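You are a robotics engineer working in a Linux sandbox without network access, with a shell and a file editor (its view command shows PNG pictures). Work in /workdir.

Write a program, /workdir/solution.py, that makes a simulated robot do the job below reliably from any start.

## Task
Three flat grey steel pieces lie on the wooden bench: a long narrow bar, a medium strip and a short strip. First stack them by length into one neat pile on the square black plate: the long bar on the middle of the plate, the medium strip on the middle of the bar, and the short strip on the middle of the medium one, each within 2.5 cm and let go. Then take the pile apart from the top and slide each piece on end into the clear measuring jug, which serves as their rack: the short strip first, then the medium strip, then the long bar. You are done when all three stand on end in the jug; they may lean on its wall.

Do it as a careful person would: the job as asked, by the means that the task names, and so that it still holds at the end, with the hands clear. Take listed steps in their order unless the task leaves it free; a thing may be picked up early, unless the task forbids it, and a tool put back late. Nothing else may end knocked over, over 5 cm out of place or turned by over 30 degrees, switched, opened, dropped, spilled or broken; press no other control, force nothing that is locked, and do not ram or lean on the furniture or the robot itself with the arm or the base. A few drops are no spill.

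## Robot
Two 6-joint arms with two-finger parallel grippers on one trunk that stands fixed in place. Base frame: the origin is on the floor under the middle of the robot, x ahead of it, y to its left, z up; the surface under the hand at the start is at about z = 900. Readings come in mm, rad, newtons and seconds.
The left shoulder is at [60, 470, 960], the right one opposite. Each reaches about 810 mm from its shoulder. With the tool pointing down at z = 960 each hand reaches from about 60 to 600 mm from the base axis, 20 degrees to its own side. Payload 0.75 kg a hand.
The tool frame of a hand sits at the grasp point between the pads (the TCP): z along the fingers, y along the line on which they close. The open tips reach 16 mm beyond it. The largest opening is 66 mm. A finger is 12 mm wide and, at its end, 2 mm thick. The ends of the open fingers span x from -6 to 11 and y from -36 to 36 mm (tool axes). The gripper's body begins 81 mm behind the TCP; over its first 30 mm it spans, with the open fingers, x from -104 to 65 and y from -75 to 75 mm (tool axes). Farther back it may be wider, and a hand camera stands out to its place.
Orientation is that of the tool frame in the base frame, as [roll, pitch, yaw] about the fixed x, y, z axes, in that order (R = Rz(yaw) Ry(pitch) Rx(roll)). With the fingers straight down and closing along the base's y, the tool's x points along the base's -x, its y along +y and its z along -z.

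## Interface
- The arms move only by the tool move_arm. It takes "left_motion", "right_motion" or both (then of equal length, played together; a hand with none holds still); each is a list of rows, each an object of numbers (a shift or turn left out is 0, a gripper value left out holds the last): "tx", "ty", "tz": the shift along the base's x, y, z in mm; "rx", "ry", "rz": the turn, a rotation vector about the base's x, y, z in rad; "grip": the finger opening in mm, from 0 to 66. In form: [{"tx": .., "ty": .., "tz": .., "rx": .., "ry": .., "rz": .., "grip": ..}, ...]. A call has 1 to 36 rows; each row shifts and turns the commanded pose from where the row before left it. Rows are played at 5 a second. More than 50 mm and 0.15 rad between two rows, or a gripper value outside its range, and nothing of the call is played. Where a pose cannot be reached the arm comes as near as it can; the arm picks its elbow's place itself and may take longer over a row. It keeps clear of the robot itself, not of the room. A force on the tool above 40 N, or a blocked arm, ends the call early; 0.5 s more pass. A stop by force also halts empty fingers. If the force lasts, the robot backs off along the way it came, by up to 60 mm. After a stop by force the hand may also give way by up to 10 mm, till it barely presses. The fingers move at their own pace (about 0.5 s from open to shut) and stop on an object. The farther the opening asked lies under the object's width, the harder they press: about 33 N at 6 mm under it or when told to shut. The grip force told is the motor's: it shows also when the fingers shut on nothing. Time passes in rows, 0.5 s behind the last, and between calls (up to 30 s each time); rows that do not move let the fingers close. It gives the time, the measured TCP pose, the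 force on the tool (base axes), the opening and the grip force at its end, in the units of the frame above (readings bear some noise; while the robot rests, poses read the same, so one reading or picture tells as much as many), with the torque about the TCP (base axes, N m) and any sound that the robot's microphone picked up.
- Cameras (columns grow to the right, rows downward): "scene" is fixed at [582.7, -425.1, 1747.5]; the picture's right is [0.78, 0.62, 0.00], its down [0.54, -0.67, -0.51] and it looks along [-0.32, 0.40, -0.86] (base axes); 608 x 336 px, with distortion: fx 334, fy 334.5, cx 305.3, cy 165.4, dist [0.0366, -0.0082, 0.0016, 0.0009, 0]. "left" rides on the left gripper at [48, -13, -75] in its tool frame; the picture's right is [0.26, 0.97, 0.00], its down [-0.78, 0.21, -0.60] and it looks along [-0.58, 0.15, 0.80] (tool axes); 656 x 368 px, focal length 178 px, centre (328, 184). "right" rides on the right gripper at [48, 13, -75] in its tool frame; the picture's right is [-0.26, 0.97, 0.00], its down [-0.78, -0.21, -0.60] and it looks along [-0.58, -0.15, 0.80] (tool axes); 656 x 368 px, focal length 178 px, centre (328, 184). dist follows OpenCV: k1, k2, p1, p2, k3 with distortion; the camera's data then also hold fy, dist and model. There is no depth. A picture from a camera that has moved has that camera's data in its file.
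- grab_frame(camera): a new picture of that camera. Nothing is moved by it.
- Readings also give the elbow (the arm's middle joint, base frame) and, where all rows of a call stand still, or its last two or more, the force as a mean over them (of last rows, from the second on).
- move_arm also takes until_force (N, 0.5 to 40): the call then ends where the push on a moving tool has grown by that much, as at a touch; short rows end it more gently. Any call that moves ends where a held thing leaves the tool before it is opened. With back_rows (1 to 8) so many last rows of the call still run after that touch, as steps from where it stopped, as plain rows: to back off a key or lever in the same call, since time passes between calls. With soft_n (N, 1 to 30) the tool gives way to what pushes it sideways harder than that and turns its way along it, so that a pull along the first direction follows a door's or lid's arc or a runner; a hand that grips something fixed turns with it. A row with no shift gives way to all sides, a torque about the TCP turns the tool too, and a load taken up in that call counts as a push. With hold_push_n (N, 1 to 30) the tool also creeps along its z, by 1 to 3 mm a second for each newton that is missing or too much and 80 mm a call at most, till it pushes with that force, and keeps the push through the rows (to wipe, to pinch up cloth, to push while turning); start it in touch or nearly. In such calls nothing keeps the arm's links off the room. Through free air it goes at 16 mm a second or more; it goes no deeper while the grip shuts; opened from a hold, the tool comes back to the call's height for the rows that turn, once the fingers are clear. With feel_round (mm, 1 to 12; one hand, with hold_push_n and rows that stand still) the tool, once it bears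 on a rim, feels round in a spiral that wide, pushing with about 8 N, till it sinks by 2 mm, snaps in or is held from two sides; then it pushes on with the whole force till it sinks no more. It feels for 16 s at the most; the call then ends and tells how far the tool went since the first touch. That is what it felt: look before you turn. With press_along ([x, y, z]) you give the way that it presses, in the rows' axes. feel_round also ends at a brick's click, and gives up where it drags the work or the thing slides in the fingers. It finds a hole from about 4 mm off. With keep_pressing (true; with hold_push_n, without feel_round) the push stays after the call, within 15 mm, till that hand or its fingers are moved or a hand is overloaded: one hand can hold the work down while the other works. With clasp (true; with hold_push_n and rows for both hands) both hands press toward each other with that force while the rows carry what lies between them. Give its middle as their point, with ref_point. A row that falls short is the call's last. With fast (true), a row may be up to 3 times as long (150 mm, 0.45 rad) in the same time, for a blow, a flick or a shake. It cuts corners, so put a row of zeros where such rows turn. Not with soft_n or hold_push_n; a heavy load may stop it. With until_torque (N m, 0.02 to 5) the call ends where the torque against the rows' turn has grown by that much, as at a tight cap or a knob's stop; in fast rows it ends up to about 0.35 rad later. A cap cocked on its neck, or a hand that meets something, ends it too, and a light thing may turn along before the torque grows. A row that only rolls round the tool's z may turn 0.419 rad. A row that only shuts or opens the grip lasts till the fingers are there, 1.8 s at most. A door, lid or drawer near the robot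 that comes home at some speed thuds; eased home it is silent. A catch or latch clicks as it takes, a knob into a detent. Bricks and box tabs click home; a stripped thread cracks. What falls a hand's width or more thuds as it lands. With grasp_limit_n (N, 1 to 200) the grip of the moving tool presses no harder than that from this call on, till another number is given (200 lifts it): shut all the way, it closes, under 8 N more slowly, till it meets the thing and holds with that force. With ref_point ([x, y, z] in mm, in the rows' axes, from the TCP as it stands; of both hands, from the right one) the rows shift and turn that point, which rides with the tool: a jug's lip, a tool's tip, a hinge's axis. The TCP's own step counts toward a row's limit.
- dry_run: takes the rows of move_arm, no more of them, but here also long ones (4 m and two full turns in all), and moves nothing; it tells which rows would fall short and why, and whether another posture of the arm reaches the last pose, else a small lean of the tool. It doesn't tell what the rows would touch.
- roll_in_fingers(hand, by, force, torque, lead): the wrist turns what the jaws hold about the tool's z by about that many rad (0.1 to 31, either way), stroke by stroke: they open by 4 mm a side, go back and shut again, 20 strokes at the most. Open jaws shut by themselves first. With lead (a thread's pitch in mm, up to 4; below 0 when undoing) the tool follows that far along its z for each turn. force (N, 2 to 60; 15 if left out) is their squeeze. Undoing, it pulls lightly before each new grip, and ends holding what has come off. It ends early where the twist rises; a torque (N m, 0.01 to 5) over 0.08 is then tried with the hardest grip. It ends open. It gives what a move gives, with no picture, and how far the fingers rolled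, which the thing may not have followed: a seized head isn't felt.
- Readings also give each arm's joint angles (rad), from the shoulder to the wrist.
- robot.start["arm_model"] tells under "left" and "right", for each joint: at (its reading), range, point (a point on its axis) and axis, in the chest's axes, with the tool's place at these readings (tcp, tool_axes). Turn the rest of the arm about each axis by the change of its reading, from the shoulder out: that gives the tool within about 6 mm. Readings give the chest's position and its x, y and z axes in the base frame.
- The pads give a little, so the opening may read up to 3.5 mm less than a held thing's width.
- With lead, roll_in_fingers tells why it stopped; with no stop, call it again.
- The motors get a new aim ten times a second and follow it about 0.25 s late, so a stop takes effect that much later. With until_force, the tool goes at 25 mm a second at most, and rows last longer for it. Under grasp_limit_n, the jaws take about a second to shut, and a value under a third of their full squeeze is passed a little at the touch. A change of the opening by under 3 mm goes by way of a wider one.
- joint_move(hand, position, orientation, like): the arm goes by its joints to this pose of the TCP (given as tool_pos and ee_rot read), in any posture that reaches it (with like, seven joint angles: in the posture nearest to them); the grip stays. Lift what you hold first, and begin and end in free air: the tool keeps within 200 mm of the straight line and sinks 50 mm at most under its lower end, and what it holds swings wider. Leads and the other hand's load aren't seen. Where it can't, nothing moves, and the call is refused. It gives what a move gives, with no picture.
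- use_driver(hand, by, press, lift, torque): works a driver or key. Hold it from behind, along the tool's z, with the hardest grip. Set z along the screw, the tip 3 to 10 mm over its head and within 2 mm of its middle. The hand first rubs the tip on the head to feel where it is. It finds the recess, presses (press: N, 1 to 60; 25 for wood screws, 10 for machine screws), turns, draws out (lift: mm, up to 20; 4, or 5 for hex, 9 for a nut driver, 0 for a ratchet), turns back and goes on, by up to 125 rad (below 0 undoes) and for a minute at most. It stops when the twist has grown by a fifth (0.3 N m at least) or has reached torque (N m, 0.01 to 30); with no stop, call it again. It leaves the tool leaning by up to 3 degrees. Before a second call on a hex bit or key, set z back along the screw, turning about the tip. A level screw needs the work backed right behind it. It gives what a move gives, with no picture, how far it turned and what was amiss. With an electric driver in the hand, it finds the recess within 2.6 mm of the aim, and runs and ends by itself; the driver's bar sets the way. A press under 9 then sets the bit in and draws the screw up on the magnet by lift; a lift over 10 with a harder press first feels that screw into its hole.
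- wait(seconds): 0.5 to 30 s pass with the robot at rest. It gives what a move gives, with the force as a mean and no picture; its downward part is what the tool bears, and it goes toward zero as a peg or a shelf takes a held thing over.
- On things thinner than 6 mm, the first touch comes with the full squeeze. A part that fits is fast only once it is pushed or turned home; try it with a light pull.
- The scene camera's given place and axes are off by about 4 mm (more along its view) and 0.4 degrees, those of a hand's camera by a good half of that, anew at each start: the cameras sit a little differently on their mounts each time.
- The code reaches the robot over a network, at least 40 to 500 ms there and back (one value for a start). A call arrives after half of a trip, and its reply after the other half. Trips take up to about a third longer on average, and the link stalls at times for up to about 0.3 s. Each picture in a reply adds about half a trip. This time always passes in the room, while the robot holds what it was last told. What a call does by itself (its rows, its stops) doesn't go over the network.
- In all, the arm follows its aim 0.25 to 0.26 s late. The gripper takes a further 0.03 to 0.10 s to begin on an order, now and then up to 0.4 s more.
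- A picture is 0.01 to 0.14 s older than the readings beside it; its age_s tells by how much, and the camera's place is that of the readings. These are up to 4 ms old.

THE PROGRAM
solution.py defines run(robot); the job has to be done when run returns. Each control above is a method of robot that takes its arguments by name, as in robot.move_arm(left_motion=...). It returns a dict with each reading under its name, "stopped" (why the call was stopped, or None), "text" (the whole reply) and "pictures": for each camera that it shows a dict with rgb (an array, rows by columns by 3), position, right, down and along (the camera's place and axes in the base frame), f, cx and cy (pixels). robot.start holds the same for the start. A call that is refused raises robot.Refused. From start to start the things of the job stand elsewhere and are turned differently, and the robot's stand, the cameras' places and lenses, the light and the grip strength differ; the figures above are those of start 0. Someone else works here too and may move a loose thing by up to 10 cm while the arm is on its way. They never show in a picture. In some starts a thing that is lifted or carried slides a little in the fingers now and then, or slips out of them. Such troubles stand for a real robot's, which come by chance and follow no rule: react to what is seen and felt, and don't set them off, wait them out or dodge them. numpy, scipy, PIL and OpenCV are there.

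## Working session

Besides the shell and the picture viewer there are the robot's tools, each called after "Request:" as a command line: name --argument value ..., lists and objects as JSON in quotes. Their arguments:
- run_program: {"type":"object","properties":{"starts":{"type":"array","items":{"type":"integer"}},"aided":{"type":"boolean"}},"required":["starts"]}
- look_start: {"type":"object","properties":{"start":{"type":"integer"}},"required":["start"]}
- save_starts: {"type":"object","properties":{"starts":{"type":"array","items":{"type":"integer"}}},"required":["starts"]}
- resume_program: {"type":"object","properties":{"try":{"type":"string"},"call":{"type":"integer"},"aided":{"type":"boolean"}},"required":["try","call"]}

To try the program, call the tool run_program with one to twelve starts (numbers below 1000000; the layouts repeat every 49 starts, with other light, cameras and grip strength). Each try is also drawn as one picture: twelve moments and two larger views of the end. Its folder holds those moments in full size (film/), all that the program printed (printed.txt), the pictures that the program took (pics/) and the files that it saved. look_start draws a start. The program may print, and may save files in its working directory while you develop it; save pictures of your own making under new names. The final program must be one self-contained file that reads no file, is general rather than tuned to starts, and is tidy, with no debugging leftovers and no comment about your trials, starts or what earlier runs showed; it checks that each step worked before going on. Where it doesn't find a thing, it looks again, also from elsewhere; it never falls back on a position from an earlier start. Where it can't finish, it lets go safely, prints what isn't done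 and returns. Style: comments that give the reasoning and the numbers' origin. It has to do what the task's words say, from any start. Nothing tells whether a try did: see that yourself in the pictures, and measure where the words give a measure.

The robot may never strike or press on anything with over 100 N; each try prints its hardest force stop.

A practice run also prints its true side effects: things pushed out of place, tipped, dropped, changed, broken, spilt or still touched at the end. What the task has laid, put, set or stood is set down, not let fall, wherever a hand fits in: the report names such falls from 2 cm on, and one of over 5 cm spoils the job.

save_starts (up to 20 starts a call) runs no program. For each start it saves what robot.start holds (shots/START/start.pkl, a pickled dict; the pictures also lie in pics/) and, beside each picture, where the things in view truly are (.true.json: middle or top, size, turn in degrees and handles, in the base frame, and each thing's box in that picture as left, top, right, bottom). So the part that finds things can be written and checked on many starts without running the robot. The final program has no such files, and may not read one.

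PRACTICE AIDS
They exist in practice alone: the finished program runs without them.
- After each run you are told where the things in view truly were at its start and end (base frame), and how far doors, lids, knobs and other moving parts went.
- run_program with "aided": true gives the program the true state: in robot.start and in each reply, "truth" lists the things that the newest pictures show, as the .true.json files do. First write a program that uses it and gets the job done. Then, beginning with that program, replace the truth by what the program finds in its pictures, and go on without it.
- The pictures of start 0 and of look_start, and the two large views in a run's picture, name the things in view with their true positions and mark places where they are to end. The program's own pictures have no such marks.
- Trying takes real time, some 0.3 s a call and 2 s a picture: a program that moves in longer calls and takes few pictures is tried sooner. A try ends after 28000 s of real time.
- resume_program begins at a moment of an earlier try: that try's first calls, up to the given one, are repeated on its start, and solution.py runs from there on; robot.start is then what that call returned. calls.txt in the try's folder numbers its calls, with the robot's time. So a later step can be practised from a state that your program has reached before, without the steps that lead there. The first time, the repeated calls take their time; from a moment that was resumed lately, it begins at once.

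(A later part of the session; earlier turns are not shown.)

```bash
cd /workdir; sed -n 341,660p src/p2.py; ls runs/012_start0; tail -5 runs/012_start0/printed.txt
```

```text
            frames = [self.frame(o.name, state) if o.name else self.tool(picture, state) for o in outlines]
            return picture.pixels(camera, np.concatenate(
                [carry(f, o.points.mean(1)) for f, o in zip(frames, outlines)]))

        sources = [picture.source] + [o.name for o in outlines]
        base = middles(state)
        rates = np.zeros(base.shape + state.shape)
        for key, slot in self.slot.items():
            if key in sources or key[0] in sources:
                for i in slot:
                    rates[..., i] = (middles(state + 1e-4 * (np.arange(len(state)) == i)) - base) / 1e-4
        return rates

    # -- learning from pictures

    def prepare(self, picture):
        """Let the estimate age since the last look, and read the wood's tint off the picture."""
        side = picture.source
        if side != "scene":
            last = self.looked_from.get(side, picture.told)
            self.looked_from[side] = picture.told
            moved = length(picture.told[:3, 3] - last[:3, 3]) + 200 * length((picture.told - last)[:3, :3].ravel())
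            kept, slot = np.exp(-(moved + 5) / 400), self.slot[side, "rest"]
            self.state[slot] *= kept
            self.covariance[slot] *= kept
            self.covariance[:, slot] *= kept
            self.covariance[slot, slot] += (1 - kept ** 2) * self.spread[slot] ** 2
        x, y = grid(np.arange(310, 700, 8), np.arange(-450, 450, 8))
        points = np.stack([x, y, 0 * x + BENCH], -1)
        pixels = picture.pixels(self.camera(picture), points)
        free = (sample(self.blind(picture, None), pixels) < 0.2) & (self.ground(points, margin=10) == BENCH)
        picture.wood = np.percentile(tint(sample(picture.rgb, pixels[free]) if free.sum() > 30 else picture.rgb), 60)

    def align(self, picture):
        """A first guess of the state that brings the known outlines onto the picture's edges.

        It tries a grid over the three ways in which the outlines are least certain to lie.
        """
        blind = self.blind(picture, None)
        outlines = [self.outline(picture, name) for name in self.lying]
        if not outlines:
            return self.state
        views = [self.view(picture, o, self.state) for o in outlines]
        pixels, normals = np.concatenate([v[0].mean(1) for v in views]), np.concatenate([v[1] for v in views])
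        shown = sample(blind, pixels) < 0.2
        if shown.sum() < 6:
            return self.state
        values, vectors = np.linalg.eigh(self.covariance)
        root = vectors * np.sqrt(np.maximum(values, 0))
        rates = self.sensitivity(picture, outlines, self.state)[shown] @ root
        _, sizes, ways = np.linalg.svd(rates.reshape(-1, len(root)) / np.sqrt(shown.sum()), full_matrices=False)
        steps = np.stack(grid(*[np.linspace(-3, 3, 1 + 2 * int(min(s + 0.7, 13))) if s > 0.3 else [0]
                                for s in sizes[:3]]), -1)
        tried = pixels[shown] + np.einsum("nij,kj->kni", rates @ ways[:3].T, steps)
        inner, outer = tried - 2.5 * normals[shown], tried + 2.5 * normals[shown]
        contrast = picture.grey_edge(sample(picture.rgb, inner), sample(picture.rgb, outer))
        contrast = np.where(sample(blind, inner) + sample(blind, outer) < 0.2, contrast, 0.3)
        best = np.argmax(contrast.sum(1) - 0.3 * (steps ** 2).sum(1))
        return self.state + root @ (steps[best] @ ways[:3])

    def refine(self, picture, state):
        """Fit the estimate to the picture's edges, beginning at `state`.

        Returns the things that the picture shows where they are thought to be.
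        """
        outlines = [self.outline(picture, name) for name in self.lying]
        if picture.source != "scene" and picture.opening > OPEN - 3:
            outlines.append(self.fingertips(picture))
        covariance = self.covariance
        for reach in (8, 5, 3, 2):
            used, offsets, normals, groups, chosen, confirmed = [], [], [], [], [], set()
            for outline in outlines:
                pixels, normal = self.view(picture, outline, state)
                blind = self.blind(picture, outline.name, state) if outline.name else picture.blind(None, [], 0)
                offset, strength, shown = picture.snap(pixels, normal, reach, outline.contrast, blind)
                shown &= length(pixels[:, -1] - pixels[:, 0]) > 1.5
                good = shown & (strength > 0.45)
                if good.sum() >= max(shown.sum() / 2, 3):
                    if self.confirms(outline, shown, good):
                        confirmed.add(outline.name)
                    used.append(outline)
                    chosen.append(good)
                    offsets.append(offset)
                    normals.append(normal)
                    groups.append(100 * len(used) + outline.edge * (outline.name != JUG))
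            if not used:
                break
            good = np.concatenate(chosen)
            offsets, normals, groups = (np.concatenate(v)[good] for v in (offsets, normals, groups))
            H = np.einsum("ni,nij->nj", normals, self.sensitivity(picture, used, state)[good])
            innovation = offsets + H @ (state - self.state)
            # A stretch is good to half a pixel, and those of one edge share as much again.
            # Those that the fit leaves far off count for less.
            shared = H @ self.covariance @ H.T + 0.4 ** 2 * (groups[:, None] == groups)
            left = offsets * 0.5
            for _ in range(4):
                inverse = np.linalg.inv(shared + np.diag(0.5 ** 2 * (1 + (left / (0.25 * reach)) ** 2) ** 2))
                gain = self.covariance @ H.T @ inverse
                state = self.state + gain @ innovation
                left = innovation - H @ (state - self.state)
            covariance = self.covariance - gain @ H @ self.covariance
        if used:
            self.state, self.covariance = state, (covariance + covariance.T) / 2
        return confirmed

    def confirms(self, outline, shown, good):
        """Whether enough of a thing's edges were found to rule out that it has been shifted."""
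        if outline.name in (JUG, None):
            return good.sum() >= max(0.7 * shown.sum(), 9)
        found = np.bincount(outline.edge, good) > 0.6 * np.bincount(outline.edge, shown)
        if outline.name == PLATE or self.lying_on(outline.name):  # mostly hidden, so a corner has to do
            return found[::2].any() and found[1::2].any() and good.sum() >= 0.8 * shown.sum()
        return found.sum() >= 3

    def feel(self, side, height):
        """Learn from a touch that the fingertips are at this height, within a millimetre."""
        def tips(state):
            return tip_height(self.true_pose(side, self.readings[side], state))

        H = np.array([tips(self.state + 1e-4 * e) - tips(self.state) for e in np.eye(len(self.state))]) / 1e-4
        gain = self.covariance @ H / (H @ self.covariance @ H + 1.0)
        self.state = self.state + gain * (height - tips(self.state))
        self.covariance = self.covariance - np.outer(gain, H @ self.covariance)

    # -- searching

    def search_flat(self, picture, name, area, height, prefer=None):
        """The best place for a flat thing whose top is at `height`, with its score.

        The picture is warped to a view from above, in which each side of the rectangle is scored
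        by the share of it that is an edge. A side that is hidden scores a little, so a whole
        rectangle gets 1, one with a hidden end about 0.7 and one with a wrong end under 0.5.
        """
        camera, middle = self.camera(picture), np.array([area[0] + area[1], area[2] + area[3]]) / 2
        grain = length(camera[:3, 3] - [*middle, height]) / picture.focal[0]
        cell, skip = (2.0, 1) if grain < 1.2 else (2.0, 2) if grain < 2 else (3.0, 2)
        half = np.array(SIZE[name][:2]) / 2 / cell
        count = int(np.hypot(area[1] - area[0], area[3] - area[2]) / cell + 2 * half[0]) + 8
        steps = (np.arange(count) - (count - 1) / 2) * cell
        points = np.stack(np.meshgrid(steps + middle[0], steps + middle[1], [height]), -1)[:, :, 0]
        pixels = picture.pixels(camera, points)
        rgb, shown = sample(picture.rgb, pixels), sample(self.blind(picture, name), pixels) < 0.2
        allowed = (np.abs(points[..., :2] - middle) <= [(area[1] - area[0]) / 2, (area[3] - area[2]) / 2]).all(-1)
        bonus = np.where(allowed, 0.0, -9.0)
        for other in self.flat_things([name, *self.lying_on(name)]):
            if other != PLATE and self.lying[other][0] + SIZE[other][2] > height - 4:
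                bonus -= 9 * (self.gap(other, points) < 0)
        if prefer is not None:
            bonus -= 0.1 * np.minimum(length(points[..., :2] - prefer[:2]) / 15, 1)
        plan = np.dstack([picture.grey(rgb), shade(rgb), shown, bonus]).astype(np.float32)

        def score(yaw):
            warp = cv2.getRotationMatrix2D(((count - 1) / 2,) * 2, float(yaw / DEG), 1)
            grey, light, seen, extra = cv2.split(cv2.warpAffine(plan, warp, (count, count), borderValue=(0, 0, 0, -9)))
            sides, views = [], []
            for axis, reach, span in ((1, half[0], half[1]), (0, half[1], half[0])):
                (a, b), (light_a, light_b), (seen_a, seen_b) = (
                    (np.roll(v, skip, axis), np.roll(v, -skip - 1, axis)) for v in (grey, light, seen))
                both = (seen_a * seen_b > 0.9).astype(np.float32)
                step = a * b * 0.8 * np.minimum(np.abs(light_a - light_b) / 0.25, 1)
                box = (1, int(2 * span) - 2 | 1) if axis else (int(2 * span) - 2 | 1, 1)
                view = cv2.blur(both, box)
                for sign in (1, -1):
                    move = -int(round(sign * reach - 0.5))
                    views.append(np.roll(view, move, axis))
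                    sides.append(np.roll(cv2.blur((sign * (a - b) + step) * both, box), move, axis)
                                 + 0.45 * (1 - views[-1]))
            inside = cv2.blur(np.where(seen > 0.9, grey, 0.8), (int(2 * half[0]) - 4 | 1, int(2 * half[1]) - 4 | 1))
            total = 0.125 * sum(sides) + 0.5 * np.minimum.reduce(sides) - (1 - inside) + extra
            row, column = np.unravel_index(np.argmax(total), total.shape)
            xy = middle + turn(2, yaw)[:2, :2] @ [steps[column], steps[row]]
            return float(total[row, column]), (xy[0], xy[1], yaw)

        first = 0 if prefer is None else prefer[2]
        best = max(score(first + a * DEG) for a in range(0, 90 if name == PLATE else 180, 4))
        return max(score(best[1][2] + a * DEG) for a in (-2, -1, 0, 1, 2))

    def search_jug(self, picture, area):
        """The best place for the jug, scored like a flat thing by the outline of its water."""
        camera, blind = self.camera(picture), self.blind(picture, JUG)

        def score(x, y):
            axes = np.stack([x, y, 0 * x], -1)
            taken = self.ground(axes, margin=FOOT_RADIUS - 15) > BENCH
            points, out = water_outline(camera[:3, 3] - axes, 24)
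            inner, outer = (picture.pixels(camera, axes[:, None] + points + 5 * s * out) for s in (-1, 1))
            shown = sample(blind, inner) + sample(blind, outer) < 0.2
            inside = sample(picture.rgb, inner)
            edge = picture.water_edge(inside, sample(picture.rgb, outer))
            # Against a grey background the water has no outline, and wood is no water.
            shown &= picture.grey(sample(picture.rgb, picture.pixels(camera, axes[:, None] + points + 14 * out))) < 0.95
            edge = np.where(shown, edge - (picture.grey(inside) < 0.15), 0.25)
            total = edge.mean(1) - taken
            best = np.argmax(total)
            return float(total[best]), (x[best], y[best], 0.0)

        _, (x, y, _) = score(*grid(np.arange(area[0], area[1], 5), np.arange(area[2], area[3], 5)))
        return score(*grid(x + np.arange(-5, 6), y + np.arange(-5, 6)))

    def vote_handle(self, picture):
        """Add this picture's evidence on the handle: a band that is greyer than both its sides."""
        camera, axis = self.camera(picture), self.frame(JUG)[:3, 3]
        points = axis + heading(BEARINGS)[:, None] * HANDLE[:, :1] + UP * HANDLE[:, 1:2]
        pixels = picture.pixels(camera, points)
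        along = np.gradient(pixels, axis=1)
        normals = along[..., ::-1] * [-1, 1] / (length(along)[..., None] + 1e-9)
        # The handle is a flat strap, some 8 mm thick.
        wide = picture.pixels(camera, points + heading(BEARINGS + np.pi / 2)[:, None] * HANDLE[:, 2:]) - pixels
        scale = picture.focal[0] / length(points - camera[:3, 3])
        reach = (np.abs((wide * normals).sum(-1)) + 7 * scale + 1)[..., None] * normals
        glass = carry(self.frame(JUG), np.concatenate([ring(jug_radius(z), z) for z in (BENCH, JUG_RIM)]))
        blind = np.maximum(self.blind(picture, JUG), picture.blind(camera, [glass], 0))
        probes = np.stack([pixels, pixels - reach, pixels + reach])
        smooth = cv2.GaussianBlur(picture.rgb, (0, 0), 0.8)
        middle, left, right = tint(sample(smooth, probes))
        shown = (sample(blind, probes).max(0) < 0.2) & (np.minimum(left, right) > picture.wood - 0.25)
        self.handle_votes += (shown * np.clip((np.minimum(left, right) - middle - 0.04) / 0.06, -1, 1)).sum(1)

    def handle_bearings(self):
        """Which bearings the handle may have, as far as the pictures tell."""
        return self.handle_votes > self.handle_votes.max() - 5

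    def relocate(self, picture, name):
        """Search the picture for a thing: around its place if it has one, else on the whole bench.

        Returns the score and the place.
        """
        known = name in self.lying
        x, y, _ = place = self.place(name)
        # Someone may have moved it by 10 cm.
        area = (x - 115, x + 115, y - 115, y + 115) if known else AREA
        if name == JUG:
            return self.search_jug(picture, area)
        if name == PLATE:
            return self.search_flat(picture, name, area, BENCH + SIZE[name][2] / 2, place if known else None)
        if known:
            best = self.search_flat(picture, name, area, self.lying[name][0] + SIZE[name][2], place)
            if best[0] > SURE or self.lying[name][0] == BENCH:
                return best
        else:
            best = self.search_flat(picture, name, area, BENCH + SIZE[name][2])
        # It may lie higher or lower than thought: on the bench, or on any other thing.
        for other in self.flat_things([name]):
            if best[0] < SURE:
                x, y, _ = self.place(other)
                top = self.lying[other][0] + SIZE[other][2]
                best = max(best, self.search_flat(picture, name, (x - 90, x + 90, y - 90, y + 90), top + SIZE[name][2]))
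        if known:
            best = max(best, self.search_flat(picture, name, area, BENCH + SIZE[name][2]))
        return best

    def moved_to(self, name, place):
        """Take note that a thing lies elsewhere; what lay on it is taken to have gone along."""
        old = self.place(name)
        riders = self.lying_on(name)
        turned = wrap(place[2] - old[2], np.pi / 2 if name == PLATE else np.pi)
        for thing in [name] + riders:
            self.lying.pop(thing, None)
        self.put(name, place, 15.0)
        if name == PLATE:
            self.lying = {PLATE: self.lying[PLATE], **self.lying}
        for rider in riders:
            self.put(rider, np.array(place) * [1, 1, 0] + turn(2, turned) @ (self.place(rider) - old * [1, 1, 0]) + UP * turned)
        if name == JUG and length((old - place)[:2]) > 20:
            self.handle_votes[:] = 0

    def study(self, picture, wanted):
        """Learn from a picture, search it for the wanted things, and return those that it shows."""
        self.prepare(picture)
        before, kept = (self.state.copy(), self.covariance.copy()), True
        confirmed = self.refine(picture, self.align(picture))
        # What lies under a piece that has stayed has stayed too.
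        seen = {name for name in wanted if confirmed.intersection([name, *self.lying_on(name)])}
        for name in [name for name in wanted if name not in seen]:
            score, place = self.relocate(picture, name)
            step = self.place(name) - place
            stayed = (name in self.lying and length(step[:2]) < 10
                      and abs(wrap(step[2], np.pi / 2 if name == PLATE else np.pi)) < 5 * DEG)
            if stayed and score > LIKELY:
                seen.add(name)
            elif score > (SURE if name != JUG else LIKELY + 0.1):
                if kept:  # the fit so far has used a wrong place
                    self.state, self.covariance = before
                    kept = False
                self.moved_to(name, place)
                seen.add(name)
        if not kept:
            confirmed = self.refine(picture, self.align(picture))
        if JUG in confirmed:
            self.vote_handle(picture)
        return seen

    def gauge(self, picture, held, swings):
        """How a piece hangs in the fingers, or None if the picture does not show it."""
        name, picture.held = held.name, None
        camera, blind = np.linalg.inv(self.tool(picture)) @ self.camera(picture), self.blind(picture, None)
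        # The hand's camera sees the underside's long edges, and both edges of the end it holds.
        under, over = (rectangle(name, [z * SIZE[name][2] / 2] * 4) for z in (-1, 1))
        outline = Outline(name, [under[1], under[3], under[2], over[2]], picture.any_edge, 12)
        swing, ahead, above = grid(swings, held.ahead + np.arange(-10, 25, 1.5), np.arange(-7.5, 4, 1.5))
        frames = Held(name, swing, ahead, above).frame
        middles = outline.points.mean(1)
        inner, outer = (picture.pixels(camera, carry(frames, middles + 1.5 * s * outline.outward)) for s in (-1, 1))
        contrast = picture.any_edge(sample(picture.rgb, inner), sample(picture.rgb, outer))
        best = np.argmax(np.where(sample(blind, inner) + sample(blind, outer) < 0.2, contrast, 0.4).sum(1))

        def view(v):
            return outline.seen(picture, camera, nudged(Held(name, *v[:3]).frame, [0, v[3], 0, v[4], 0, v[5]]))

        spread = np.array([0.3, 10, 3, 1, 0.02, 0.02])
        fit = prior = np.array([swing[best], ahead[best], above[best], 0, 0, 0])
        for reach in (4, 3, 2):
            pixels, normals = view(fit)
            offsets, strength, shown = picture.snap(pixels, normals, reach, outline.contrast, blind)
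            good = shown & (strength > 0.45) & (outline.edge != 2)
            goal = pixels.mean(1) + offsets[:, None] * normals
            fit = least_squares(lambda v: np.r_[((view(v)[0].mean(1) - goal) * normals).sum(1)[good] / 0.5, (v - prior) / spread],
                                fit, x_scale=spread, loss="soft_l1").x
        sides = [(good & (outline.edge == k)).sum() for k in (0, 1)]
        return Held(name, *fit[:3]) if min(sides) >= 2 and good.sum() > 0.5 * (shown & (outline.edge != 2)).sum() else None
calls.txt
film
film.png
pics
printed.txt
solution.py
None short butt strip [364.0, 71.0, 951.0] -112.0 132 [904.0, 999.0] | None water jug [351.0, 58.0, 972.0] -136.0 0 [900.0, 1045.0] | 
None short butt strip [364.0, 71.0, 951.0] -112.0 132 [904.0, 999.0] | None water jug [351.0, 58.0, 972.0] -136.0 0 [900.0, 1045.0] | 
None short butt strip [364.0, 71.0, 951.0] -112.0 132 [904.0, 999.0] | None water jug [351.0, 58.0, 972.0] -136.0 0 [900.0, 1045.0] | 
None short butt strip [364.0, 71.0, 951.0] -112.0 132 [904.0, 999.0] | None water jug [351.0, 58.0, 972.0] -136.0 0 [900.0, 1045.0] | 
None short butt strip [364.0, 71.0, 951.0] -112.0 132 [904.0, 999.0] | None water jug [351.0, 58.0, 972.0] -136.0 0 [900.0, 1045.0] | 
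```

Request:
run_program --starts '[13,0,5,17]' --aided true

```text
start 13: the program ran to its end; ended at 425 s after 346 calls; force stops 0; side effects: none; picture: runs/013_start13/film.png
truly, at the start (base frame, mm): sawn flat bar middle [496.0, -238.0, 905.0], turned -180.0 degrees; scaly cover plate middle [436.0, -73.0, 903.0], turned -138.0 degrees; long butt strip middle [379.0, -389.0, 904.0], turned -180.0 degrees; short butt strip middle [453.0, 253.0, 904.0], turned -180.0 degrees; jug top [451.0, 115.0, 904.0], turned 176.0 degrees; water jug middle [436.0, 116.0, 972.0], turned 176.0 degrees; right fitting bench drawer middle [498.0, -179.0, 778.0], slid to 0.0 (shut 0.0, open 415.0)
truly, at the end (base frame, mm): sawn flat bar middle [469.0, 99.0, 1007.0], turned -39.0 degrees; scaly cover plate middle [436.0, -73.0, 903.0], turned -138.0 degrees; long butt strip middle [461.0, 113.0, 969.0], turned -33.0 degrees
truly, parts that move: right fitting bench drawer slides from 0 (shut) to 415 (open) mm: 0 at the start, 0 to 0 on the way, 0 at the end; left fitting bench drawer slides from 0 (shut) to 415 (open) mm: 0 at the start, 0 to 0 on the way, 0 at the end
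[161] Trying again: the short strip does not lie as it did.
[425] Done: the pile was built, and all three pieces stand in the jug.
END ('lon', 125, 914.0, 21) ('med', 125, 904.0, 8) ('sho', 127, 904.0, 9)
calls 346 looks 38 cpu 33

start 0: the program ran to its end; ended at 1247 s after 857 calls; force stops 7, the hardest at 40 N; side effects: jug tipped; spilled 498 ml or g; jug was pushed out of place; something was spilt; picture: runs/013_start0/film.png
truly, at the start (base frame, mm): sawn flat bar middle [341.0, -247.0, 905.0], turned 180.0 degrees; scaly cover plate middle [390.0, -137.0, 903.0], turned 180.0 degrees; long butt strip middle [469.0, -309.0, 904.0], turned 180.0 degrees; short butt strip middle [384.0, 268.0, 904.0], turned 180.0 degrees; water jug middle [349.0, 60.0, 972.0], turned -136.0 degrees; sanding block middle [700.0, -467.0, 915.0], turned 180.0 degrees
truly, at the end (base frame, mm): sawn flat bar middle [390.0, -137.0, 911.0], turned 180.0 degrees; scaly cover plate middle [390.0, -138.0, 903.0], turned 179.0 degrees; long butt strip middle [391.0, -138.0, 920.0], turned 180.0 degrees; short butt strip middle [539.0, -4.0, 904.0], turned 87.0 degrees; jug top [341.0, 71.0, 950.0], turned -77.0 degrees; water jug middle [409.0, 83.0, 966.0], turned -77.0 degrees; tin of primer middle [750.0, -10.0, 958.0], turned 180.0 degrees; lid middle [750.0, -10.0, 1019.0], turned 180.0 degrees; steel offcut middle [735.0, 187.0, 918.0], turned 30.0 degrees; steel offcut middle [787.0, 186.0, 918.0], turned -40.0 degrees; scrap dish middle [760.0, 210.0, 921.0], turned 180.0 degrees; steel offcut middle [737.0, 233.0, 918.0], turned -110.0 degrees; safety goggles middle [760.0, 450.0, 937.0], turned -90.0 degrees; steel offcut middle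 [784.0, 233.0, 918.0], turned 180.0 degrees
truly, parts that move: vice jaw slides from 0 (shut) to 80 (open) mm: -0 at the start, -0 to -0 on the way, -0 at the end; vice screw bar turns from 0 (shut) to 200 (open) degrees: -0 at the start, -0 to -0 on the way, -0 at the end; right fitting bench drawer slides from 0 (shut) to 415 (open) mm: 0 at the start, 0 to 0 on the way, 0 at the end
[156] Trying again: the medium strip has slipped out of the fingers.
[338] Trying again: the short strip has slipped out of the fingers.
[406] Trying again: the short strip has slipped out of the fingers.
[529] Trying again: the left arm is blocked.
[736] Trying again: the short strip does not lie as it did.
[1003] Trying again: not found: jug.
[1141] Trying again: the short strip does not lie as it did.
[1245] Trying again: the short strip does not lie as it did.
[1245] Given up: the short strip does not lie as it did.
END ('lon', 0, 906.0, 234) ('med', 0, 916.0, 235) ('sho', 0, 900.0, 167)
calls 857 looks 88 cpu 87

start 5: the program ran to its end; ended at 486 s after 393 calls; force stops 0; side effects: none; picture: runs/013_start5/film.png
truly, at the start (base frame, mm): sawn flat bar middle [394.0, -193.0, 905.0], turned 180.0 degrees; scaly cover plate middle [403.0, -3.0, 903.0], turned 81.0 degrees; long butt strip middle [467.0, -268.0, 904.0], turned 180.0 degrees; short butt strip middle [423.0, 315.0, 904.0], turned 180.0 degrees; jug top [368.0, 193.0, 904.0], turned 15.0 degrees; water jug middle [382.0, 197.0, 972.0], turned 15.0 degrees
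truly, at the end (base frame, mm): sawn flat bar middle [381.0, 180.0, 1001.0], turned -44.0 degrees; scaly cover plate middle [403.0, -3.0, 903.0], turned 81.0 degrees; long butt strip middle [375.0, 184.0, 971.0], turned -43.0 degrees; short butt strip middle [378.0, 182.0, 957.0], turned -43.0 degrees; water jug middle [384.0, 194.0, 972.0], turned 14.0 degrees
truly, parts that move: vice jaw slides from 0 (shut) to 80 (open) mm: -0 at the start, -0 to -0 on the way, -0 at the end; right fitting bench drawer slides from 0 (shut) to 415 (open) mm: 0 at the start, 0 to 0 on the way, 0 at the end; left fitting bench drawer slides from 0 (shut) to 415 (open) mm: 0 at the start, 0 to 0 on the way, 0 at the end
[486] Done: the pile was built, and all three pieces stand in the jug.
END ('lon', 120, 904.0, 15) ('med', 120, 904.0, 8) ('sho', 123, 904.0, 11)
calls 393 looks 43 cpu 30

start 17: the program ran to its end; ended at 305 s after 176 calls; force stops 0; side effects: none; picture: runs/013_start17/film.png
truly, at the start (base frame, mm): sawn flat bar middle [637.0, -246.0, 905.0], turned -180.0 degrees; scaly cover plate middle [612.0, -94.0, 903.0], turned -158.0 degrees; long butt strip middle [562.0, -341.0, 904.0], turned -180.0 degrees; short butt strip middle [607.0, 320.0, 904.0], turned -180.0 degrees; water jug middle [596.0, 189.0, 972.0], turned 170.0 degrees
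truly, at the end (base frame, mm): sawn flat bar middle [615.0, -93.0, 911.0], turned -144.0 degrees; scaly cover plate middle [612.0, -94.0, 903.0], turned -159.0 degrees; long butt strip middle [618.0, -93.0, 920.0], turned -144.0 degrees; short butt strip middle [664.0, 303.0, 904.0], turned -179.0 degrees; jug top [610.0, 186.0, 904.0], turned 170.0 degrees
truly, parts that move: vice jaw slides from 0 (shut) to 80 (open) mm: -0 at the start, -0 to -0 on the way, -0 at the end; vice screw bar turns from 0 (shut) to 200 (open) degrees: -0 at the start, -0 to -0 on the way, -0 at the end; left fitting bench drawer slides from 0 (shut) to 415 (open) mm: 0 at the start, 0 to 0 on the way, 0 at the end; right fitting bench drawer slides from 0 (shut) to 415 (open) mm: 0 at the start, 0 to 0 on the way, 0 at the end
[264] Trying again: the left hand cannot get to its place.
[273] Trying again: the left hand cannot get to its place.
[279] Trying again: the left hand cannot get to its place.
[284] Trying again: the left hand cannot get to its place.
[289] Trying again: the left hand cannot get to its place.
[294] Trying again: the left hand cannot get to its place.
[299] Trying again: the left hand cannot get to its place.
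[304] Trying again: the left hand cannot get to its place.
[304] Given up: the left hand cannot get to its place.
END ('lon', 0, 906.0, 279) ('med', 0, 916.0, 279) ('sho', 0, 900.0, 128)
calls 176 looks 33 cpu 91
```

View /workdir/runs/013_start0/film.png

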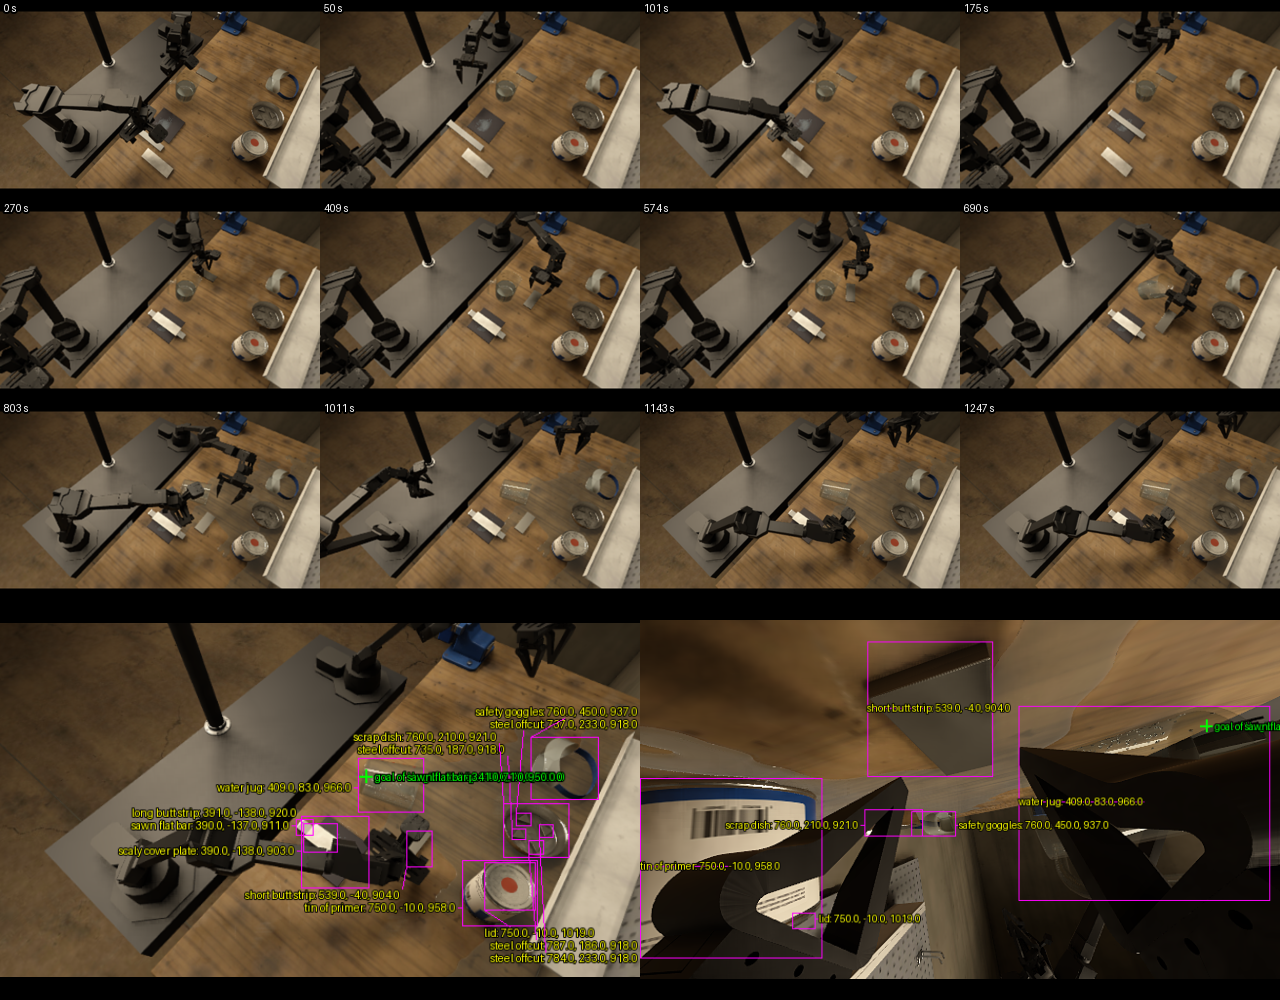

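```bash
cd /workdir/runs/013_start0; cut -c1-220 log.txt | sed 's/np.float64//; s/pla\[.*H/H/' | head -150
```

```text
[  0     0] take_stock 
[  3     8]   travel left [ 300.  560. 1180.] yt[-0. 20.] off [-0.4  1.2  0.2] room 117 el 83
[  6    14]   travel right [ 300. -560. 1180.] yt[-0. 20.] off [-1.4 -1.1  0.7] room 118 el 84
[  7    14]   look#0 scene cam [-0.6  1.1 -1.1] conf jug,lon,med,pla,sho pla=0.98 lon=0.99 med=1.00 sho=0.98 jug=0.68 seen jug,lon,med,pla,sho pla[-0.3 -2.6  0.2] lon[-1.2 -2.3  0.2] med[-0.4 -1.6  0.3] sho[-2.3 -5.3 -0.
[ 10    26]   travel right [ 353. -252. 1074.] yt[38. -0.] off [ 1.6 -0.2 -0.2] room 182 el 75
[ 11    26]   look#1 right cam [ 7.2 -3.6 -4.7] conf f,lon,med,pla  seen  H49 0.3s
[ 14    31]   travel right [ 527. -423. 1044.] yt[21. -0.] off [1.9 0.1 1.3] room 354 el 50
[ 15    31]   look#2 right cam [-0.3  7.  -0.4] conf f  seen  H49 0.2s
[ 18    37]   travel right [ 300. -560. 1180.] yt[-0. 20.] off [1.1 1.  1.5] room 484 el 83
[ 21    42]   travel left [ 397.  267. 1074.] yt[-33.  -0.] off [ 0.  -0.2  0.3] room 71 el 68
[ 22    42]   look#3 left cam [ 1.  -0.9  0. ] conf f,jug,sho  seen  H43 0.3s
[ 25    51]   travel left [ 228. -109. 1052.] yt[-62.  40.] off [-0.  -0.9  1.6] room 58 el 56
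[ 26    51]   look#4 left cam [-4.6  0.5 -1.1] conf f,lon,med,pla  seen  H43 0.3s
[ 29    58]   travel left [ 308.  157. 1165.] yt[-53.  20.] off [-0.5  2.5  0.2] room 107 el 64
[ 30    58]   look#5 left cam [0.1 0.2 0.4] conf f,jug,med,pla,sho  seen jug H30 0.3s
[ 33    64]   travel left [ 486.  183. 1068.] yt[-75.  30.] off [-0.2 -1.4  1.8] room 59 el 58
[ 34    64]   look#6 left cam [ 1.5 -0.   1.2] conf f,jug,med  seen jug H28 0.2s
[ 37    72]   travel left [ 127.  225. 1124.] yt[-31.  50.] off [ 1.3 -0.3  0.8] room 191 el 112
[ 38    72]   look#7 left cam [-0.6  0.9 -3.9] conf f,jug,lon,pla,sho  seen jug H23 0.3s
[ 41    79]   travel left [ 400.  387. 1095.] yt[-53.  50.] off [ 2.3 -0.6 -0.8] room 217 el 105
[ 42    79]   look#8 left cam [ 0.1 -0.   0.4] conf f,jug,pla  seen jug H22 0.3s
[ 42    79] pick  right long bar 0.00 
[ 45    86]   travel left [ 300.  560. 1180.] yt[-0. 20.] off [ 1.  -1.   0.6] room 403 el 83
[ 48    91]   travel right [ 335. -249.  962.] yt[-0. 10.] off [ 1.5 -0.1 -1.3] room 143 el 103
[ 49    91]   look#9 right cam [-3.6 -0.3 -0.5] conf lon,med,pla  seen lon H22 0.2s
[ 50    93]   grip ((46.0),) -> 46.0
[ 59   103]   lower -> 0.4 off [-0.4  0.2  0.5] el 106
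[ 60   103]   look#10 right cam [-0.2  0.6  0.1] conf lon,med  seen lon H22 0.2s
[ 61   105]   grip (0, 200.0) -> 29.8
[ 63   108] put  right  ['plate']
[ 66   113]   travel right [ 385. -138.  968.] yt[-0. 10.] off [ 0.   1.6 -0.6] room 31 el 74 held err [ 0.6 -0.5 -0.3] tilt 0 z [949.0, 960.0]
[ 67   113]   look#11 right cam [-0.5  0.6  0.5] conf med,pla  seen pla H22 0.2s
[ 76   123]   lower -> 0.5 off [-0.1  0.   0.5] el 78 held err [ 0.2 -0.9  0.5] tilt 0 z [906.0, 916.0]
[ 76   123] let_go  right
[ 77   124]   grip (46,) -> 45.8
[ 80   128]   grip (66.0,) -> 65.9
[ 81   128]   look#12 right cam [-0.5  0.1 -0.3] conf f,lon,med,pla  seen lon H22 0.2s
[ 81   128] pick  right medium strip 0.00 
[ 84   134]   travel right [ 462. -310.  962.] yt[ 0. 10.] off [-2.6 -3.   2.2] room 213 el 86
[ 85   134]   look#13 right cam [ 2.   0.1 -0.3] conf f,med,pla  seen med H22 0.3s
[ 87   137]   grip ((66.0),) -> 65.9
[ 98   148]   lower -> -0.4 off [ 0.5 -0.1 -0.4] el 89
[ 99   148]   look#14 right cam [-0.4  0.   0.8] conf f,med  seen med H22 0.2s
[100   151]   grip (0, 200.0) -> 49.5
[101   154] STOPPED stopped in row 4 (right hand): the held thing left the tool; the commanded pose is now the
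[102   156] PRINT Trying again: the medium strip has slipped out of the fingers.
[102   156] free_hands 
[103   156]   grip (66.0,) -> 65.7
[104   158]   grip (66.0,) -> 65.8
[104   158] take_stock 
[107   164]   travel right [ 300. -560. 1180.] yt[-0. 20.] off [ 0.8 -1.6  0.3] room 487 el 84
[108   164]   look#15 scene cam [-0.1  0.3 -0.1] conf jug,lon,med,pla,sho med=1.00 seen jug,lon,med,pla,sho H16 1.7s
[111   172]   travel left [ 309.  157. 1165.] yt[-53.  20.] off [-0.9  1.1  0. ] room 108 el 63
[112   172]   look#16 left cam [0.4 0.1 1.6] conf f,jug,lon,med,pla,sho  seen jug H16 0.3s
[115   178]   travel left [ 486.  184. 1068.] yt[-75.  30.] off [ 1.2 -1.4 -2.3] room 63 el 59
[116   178]   look#17 left cam [1.1 0.3 0.9] conf f,jug,lon,med  seen jug H16 0.3s
[119   186]   travel left [ 127.  225. 1124.] yt[-31.  50.] off [ 2.2 -0.9  1.6] room 204 el 111
[120   186]   look#18 left cam [-1.5  0.6 -2.4] conf f,jug,lon,med,pla,sho  seen jug H16 0.3s
[123   193]   travel left [ 400.  387. 1095.] yt[-53.  50.] off [ 2.6 -0.7 -1. ] room 217 el 105
[124   193]   look#19 left cam [ 0.3 -0.8  1.1] conf f,jug  seen jug H16 0.3s
[124   193] pick  right medium strip 0.00 
[127   199]   travel left [ 300.  560. 1180.] yt[-0. 20.] off [-0.5 -0.3  0.4] room 403 el 83
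[130   205]   travel right [ 458. -308.  962.] yt[-0. 10.] off [ 0.1 -0.3  1.2] room 208 el 87
[131   205]   look#20 right cam [ 0.3  0.1 -0.2] conf f,lon,med  seen med H16 0.2s
[132   206]   grip ((66.0),) -> 65.8
[141   216]   lower -> 0.5 off [-0.1  0.1  0.5] el 90
[142   216]   look#21 right cam [-0.2  0.3  0.3] conf f,med  seen med H16 0.2s
[143   219]   grip (0, 200.0) -> 49.4
[145   222] put  right  ['plate', 'long bar']
[148   227]   travel right [ 385. -138.  979.] yt[-0. 10.] off [-0.6 -2.5  0.3] room 37 el 74 held err [-0.1 -0.2  0.6] tilt 0 z [960.0, 968.0]
[149   227]   look#22 right cam [-0.8 -0.5  0.1] conf  pla=0.30/1 lon=0.35/93 seen  H16 1.4s
[150   227]   look#23 scene cam [-0. -0. -0.] conf jug,lon,pla,sho  seen lon,pla H15 0.1s
[160   240]   lower -> 0.2 off [ 0.2 -0.   0.3] el 77 held err [-0.5 -0.6  0.3] tilt 0 z [916.0, 924.0]
[160   240] let_go  right
[161   241]   grip (66,) -> 65.6
[164   245]   grip (66.0,) -> 65.6
[165   245]   look#24 right cam [-0.6  0.1 -0.1] conf f,med,pla  seen med H15 0.2s
[165   245]   relay? short strip ['613.15', 'left', '0.00', '[500.  110.    1.6]']
[165   245] pick  left short strip 0.00 
[168   256]   travel right [ 300. -560. 1180.] yt[-0. 20.] off [ 0.7 -0.8  0.3] room 487 el 84
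[171   262]   travel left [358. 269. 957.] yt[ 0. 30.] off [-1.6  0.3 -2.4] room 52 el 113
[172   262]   look#25 left cam [ 0.2 -1.   0.2] conf f,sho  seen sho H15 0.2s
[175   266]   grip ((66.0),) -> 65.7
[184   276]   lower -> 1.0 off [ 0.4 -0.7  1. ] el 114
[185   276]   look#26 left cam [-0.5 -0.2  0.2] conf f,sho  seen sho H15 0.2s
[186   278]   grip (0, 200.0) -> 49.6
[188   281] lay_down  left [[500.  110.    1.6]]
[188   281] put  left 
[191   288]   travel left [500. 135. 958.] yt[-90.  30.] off [1.1 0.1 1.6] room 35 el 57 held err [-1.9 -0.2  0.4] tilt 0 z [940.0, 948.0]
[192   288]   look#27 left cam [ 2.4 -0.3  0.1] conf   seen  H15 0.2s
[204   302]   lower -> 0.5 off [ 0.2 -1.3  0.5] el 59 held err [ 0.2 -0.4  0.5] tilt 0 z [900.0, 908.0]
[204   302] let_go  left
[205   304]   grip (66,) -> 65.8
[208   308]   grip (66.0,) -> 65.8
[209   308]   look#28 left cam [ 0.3 -0.1  0.2] conf f,med,pla,sho  seen sho H15 0.2s
[209   308]   relay? short strip ['123.97', 'left', '-40.00', '[530.  -10.    1.6]']
[209   308] pick  left short strip -40.00
[211   314]   travel left [500. 159. 961.] yt[-91.  15.] off [ 0.7 -1.4 -2.5] room 36 el 50
[212   314]   look#29 left cam [0.5 0.1 0.2] conf f,med,pla,sho  seen sho H15 0.3s
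[214   316]   grip ((66.0),) -> 65.8
[224   327]   lower -> 1.4 off [0.4 0.7 1.5] el 54
[225   327]   look#30 left cam [0.1 0.1 0.5] conf f,med,sho  seen sho H15 0.2s
[226   330]   grip (0, 12.0) -> 49.9
[226   330] stand_up  left 0.17
[230   336] STOPPED stopped in row 2 (left hand): the held thing left the tool; the commanded pose is now the 
[231   338] PRINT Trying again: the short strip has slipped out of the fingers.
[231   338] free_hands 
[232   340]   grip (66.0,) -> 66.2
[233   341]   grip (66.0,) -> 65.6
[233   341] take_stock 
[236   348]   travel left [ 300.  560. 1180.] yt[-0. 20.] off [ 0.1 -2.7  1.7] room 401 el 84
[237   348]   look#31 scene cam [ 0.   0.  -0.4] conf jug,lon,med,pla,sho sho=1.00 seen jug,lon,med,pla,sho H12 1.5s
[240   356]   travel left [ 309.  157. 1165.] yt[-53.  20.] off [-0.2 -0.9  3.5] room 110 el 63
[241   356]   look#32 left cam [-2.2  1.1  0.2] conf f,jug,med,pla,sho  seen jug H12 0.3s
[244   362]   travel left [ 486.  184. 1068.] yt[-75.  30.] off [ 1.7 -1.   1.7] room 65 el 58
[245   362]   look#33 left cam [0.5 0.5 0.1] conf f,jug,lon,sho  seen jug H12 0.2s
[248   370]   travel left [ 127.  225. 1124.] yt[-31.  50.] off [2.6 0.2 0.9] room 207 el 111
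[249   370]   look#34 left cam [-1.2 -0.1 -0.9] conf f,jug,lon,med,pla,sho  seen jug H12 0.3s
[252   377]   travel left [ 400.  387. 1095.] yt[-53.  50.] off [0.1 0.7 2.2] room 218 el 105
[253   377]   look#35 left cam [ 0.9 -0.1 -0.1] conf f,jug,med,sho  seen jug H11 0.2s
[253   377]   relay? short strip ['126.13', 'left', '-40.00', '[530.  -10.    1.6]']
[253   377] pick  left short strip -40.00
[256   384]   travel left [501. 190. 962.] yt[-92.  10.] off [ 0.2 -1.3 -0.5] room 56 el 51
[257   384]   look#36 left cam [ 1.  -0.4  1. ] conf f,med,pla,sho  seen sho H11 0.3s
[258   386]   grip ((66.0),) -> 66.2
[266   395]   lower -> 1.0 off [ 0.5 -0.2  1.1] el 57
[267   395]   look#37 left cam [-0.2 -0.4  0.5] conf med,sho  seen sho H11 0.3s
[268   398]   grip (0, 12.0) -> 49.9
[268   398] stand_up  left 0.17
[272   405] STOPPED stopped in row 2 (left hand): the held thing left the tool; the commanded pose is now the 
[273   406] PRINT Trying again: the short strip has slipped out of the fingers.
[273   406] free_hands 
[274   408]   grip (66.0,) -> 66.1
[275   409]   grip (66.0,) -> 65.6
[275   409] take_stock 
[278   416]   travel left [ 300.  560. 1180.] yt[-0. 20.] off [-2.8  0.3 -0.6] room 404 el 84
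[279   416]   look#38 scene cam [ 0.  -0.  -0.3] conf jug,lon,med,pla,sho sho=1.00 seen jug,lon,med,pla,sho H11 1.6s
[282   425]   travel left [ 309.  157. 1165.] yt[-53.  20.] off [-0.7  1.1 -1.8] room 106 el 64
[283   425]   look#39 left cam [-1.2  0.7  0.1] conf f,jug,med,pla,sho  seen jug H10 0.4s
[286   431]   travel left [ 487.  184. 1068.] yt[-75.  30.] off [1.1 0.7 0.1] room 65 el 58
[287   431]   look#40 left cam [ 1.1  0.3 -0.2] conf f,jug,lon,sho  seen jug H10 0.3s
[290   439]   travel left [ 127.  225. 1124.] yt[-31.  50.] off [-0.3 -0.3  1.4] room 209 el 111
[291   439]   look#41 left cam [-1.4  0.2 -0.7] conf f,jug,lon,med,pla,sho  seen jug H10 0.3s
[294   446]   travel left [ 400.  387. 1095.] yt[-53.  50.] off [2.6 1.  1.6] room 218 el 105
[295   446]   look#42 left cam [ 0.6 -0.3 -0.1] conf f,jug,med,sho  seen jug H10 0.3s
[295   446]   relay? short strip ['125.74', 'left', '-40.00', '[530.  -10.    1.6]']
[295   446] pick  left short strip -40.00
[298   453]   travel left [500. 186. 962.] yt[-91.  10.] off [0.8 1.5 0.9] room 54 el 51
[299   453]   look#43 left cam [ 0.8 -0.7  0.7] conf f,med,pla,sho  seen sho H10 0.2s
[300   455]   grip ((66.0),) -> 66.1
```

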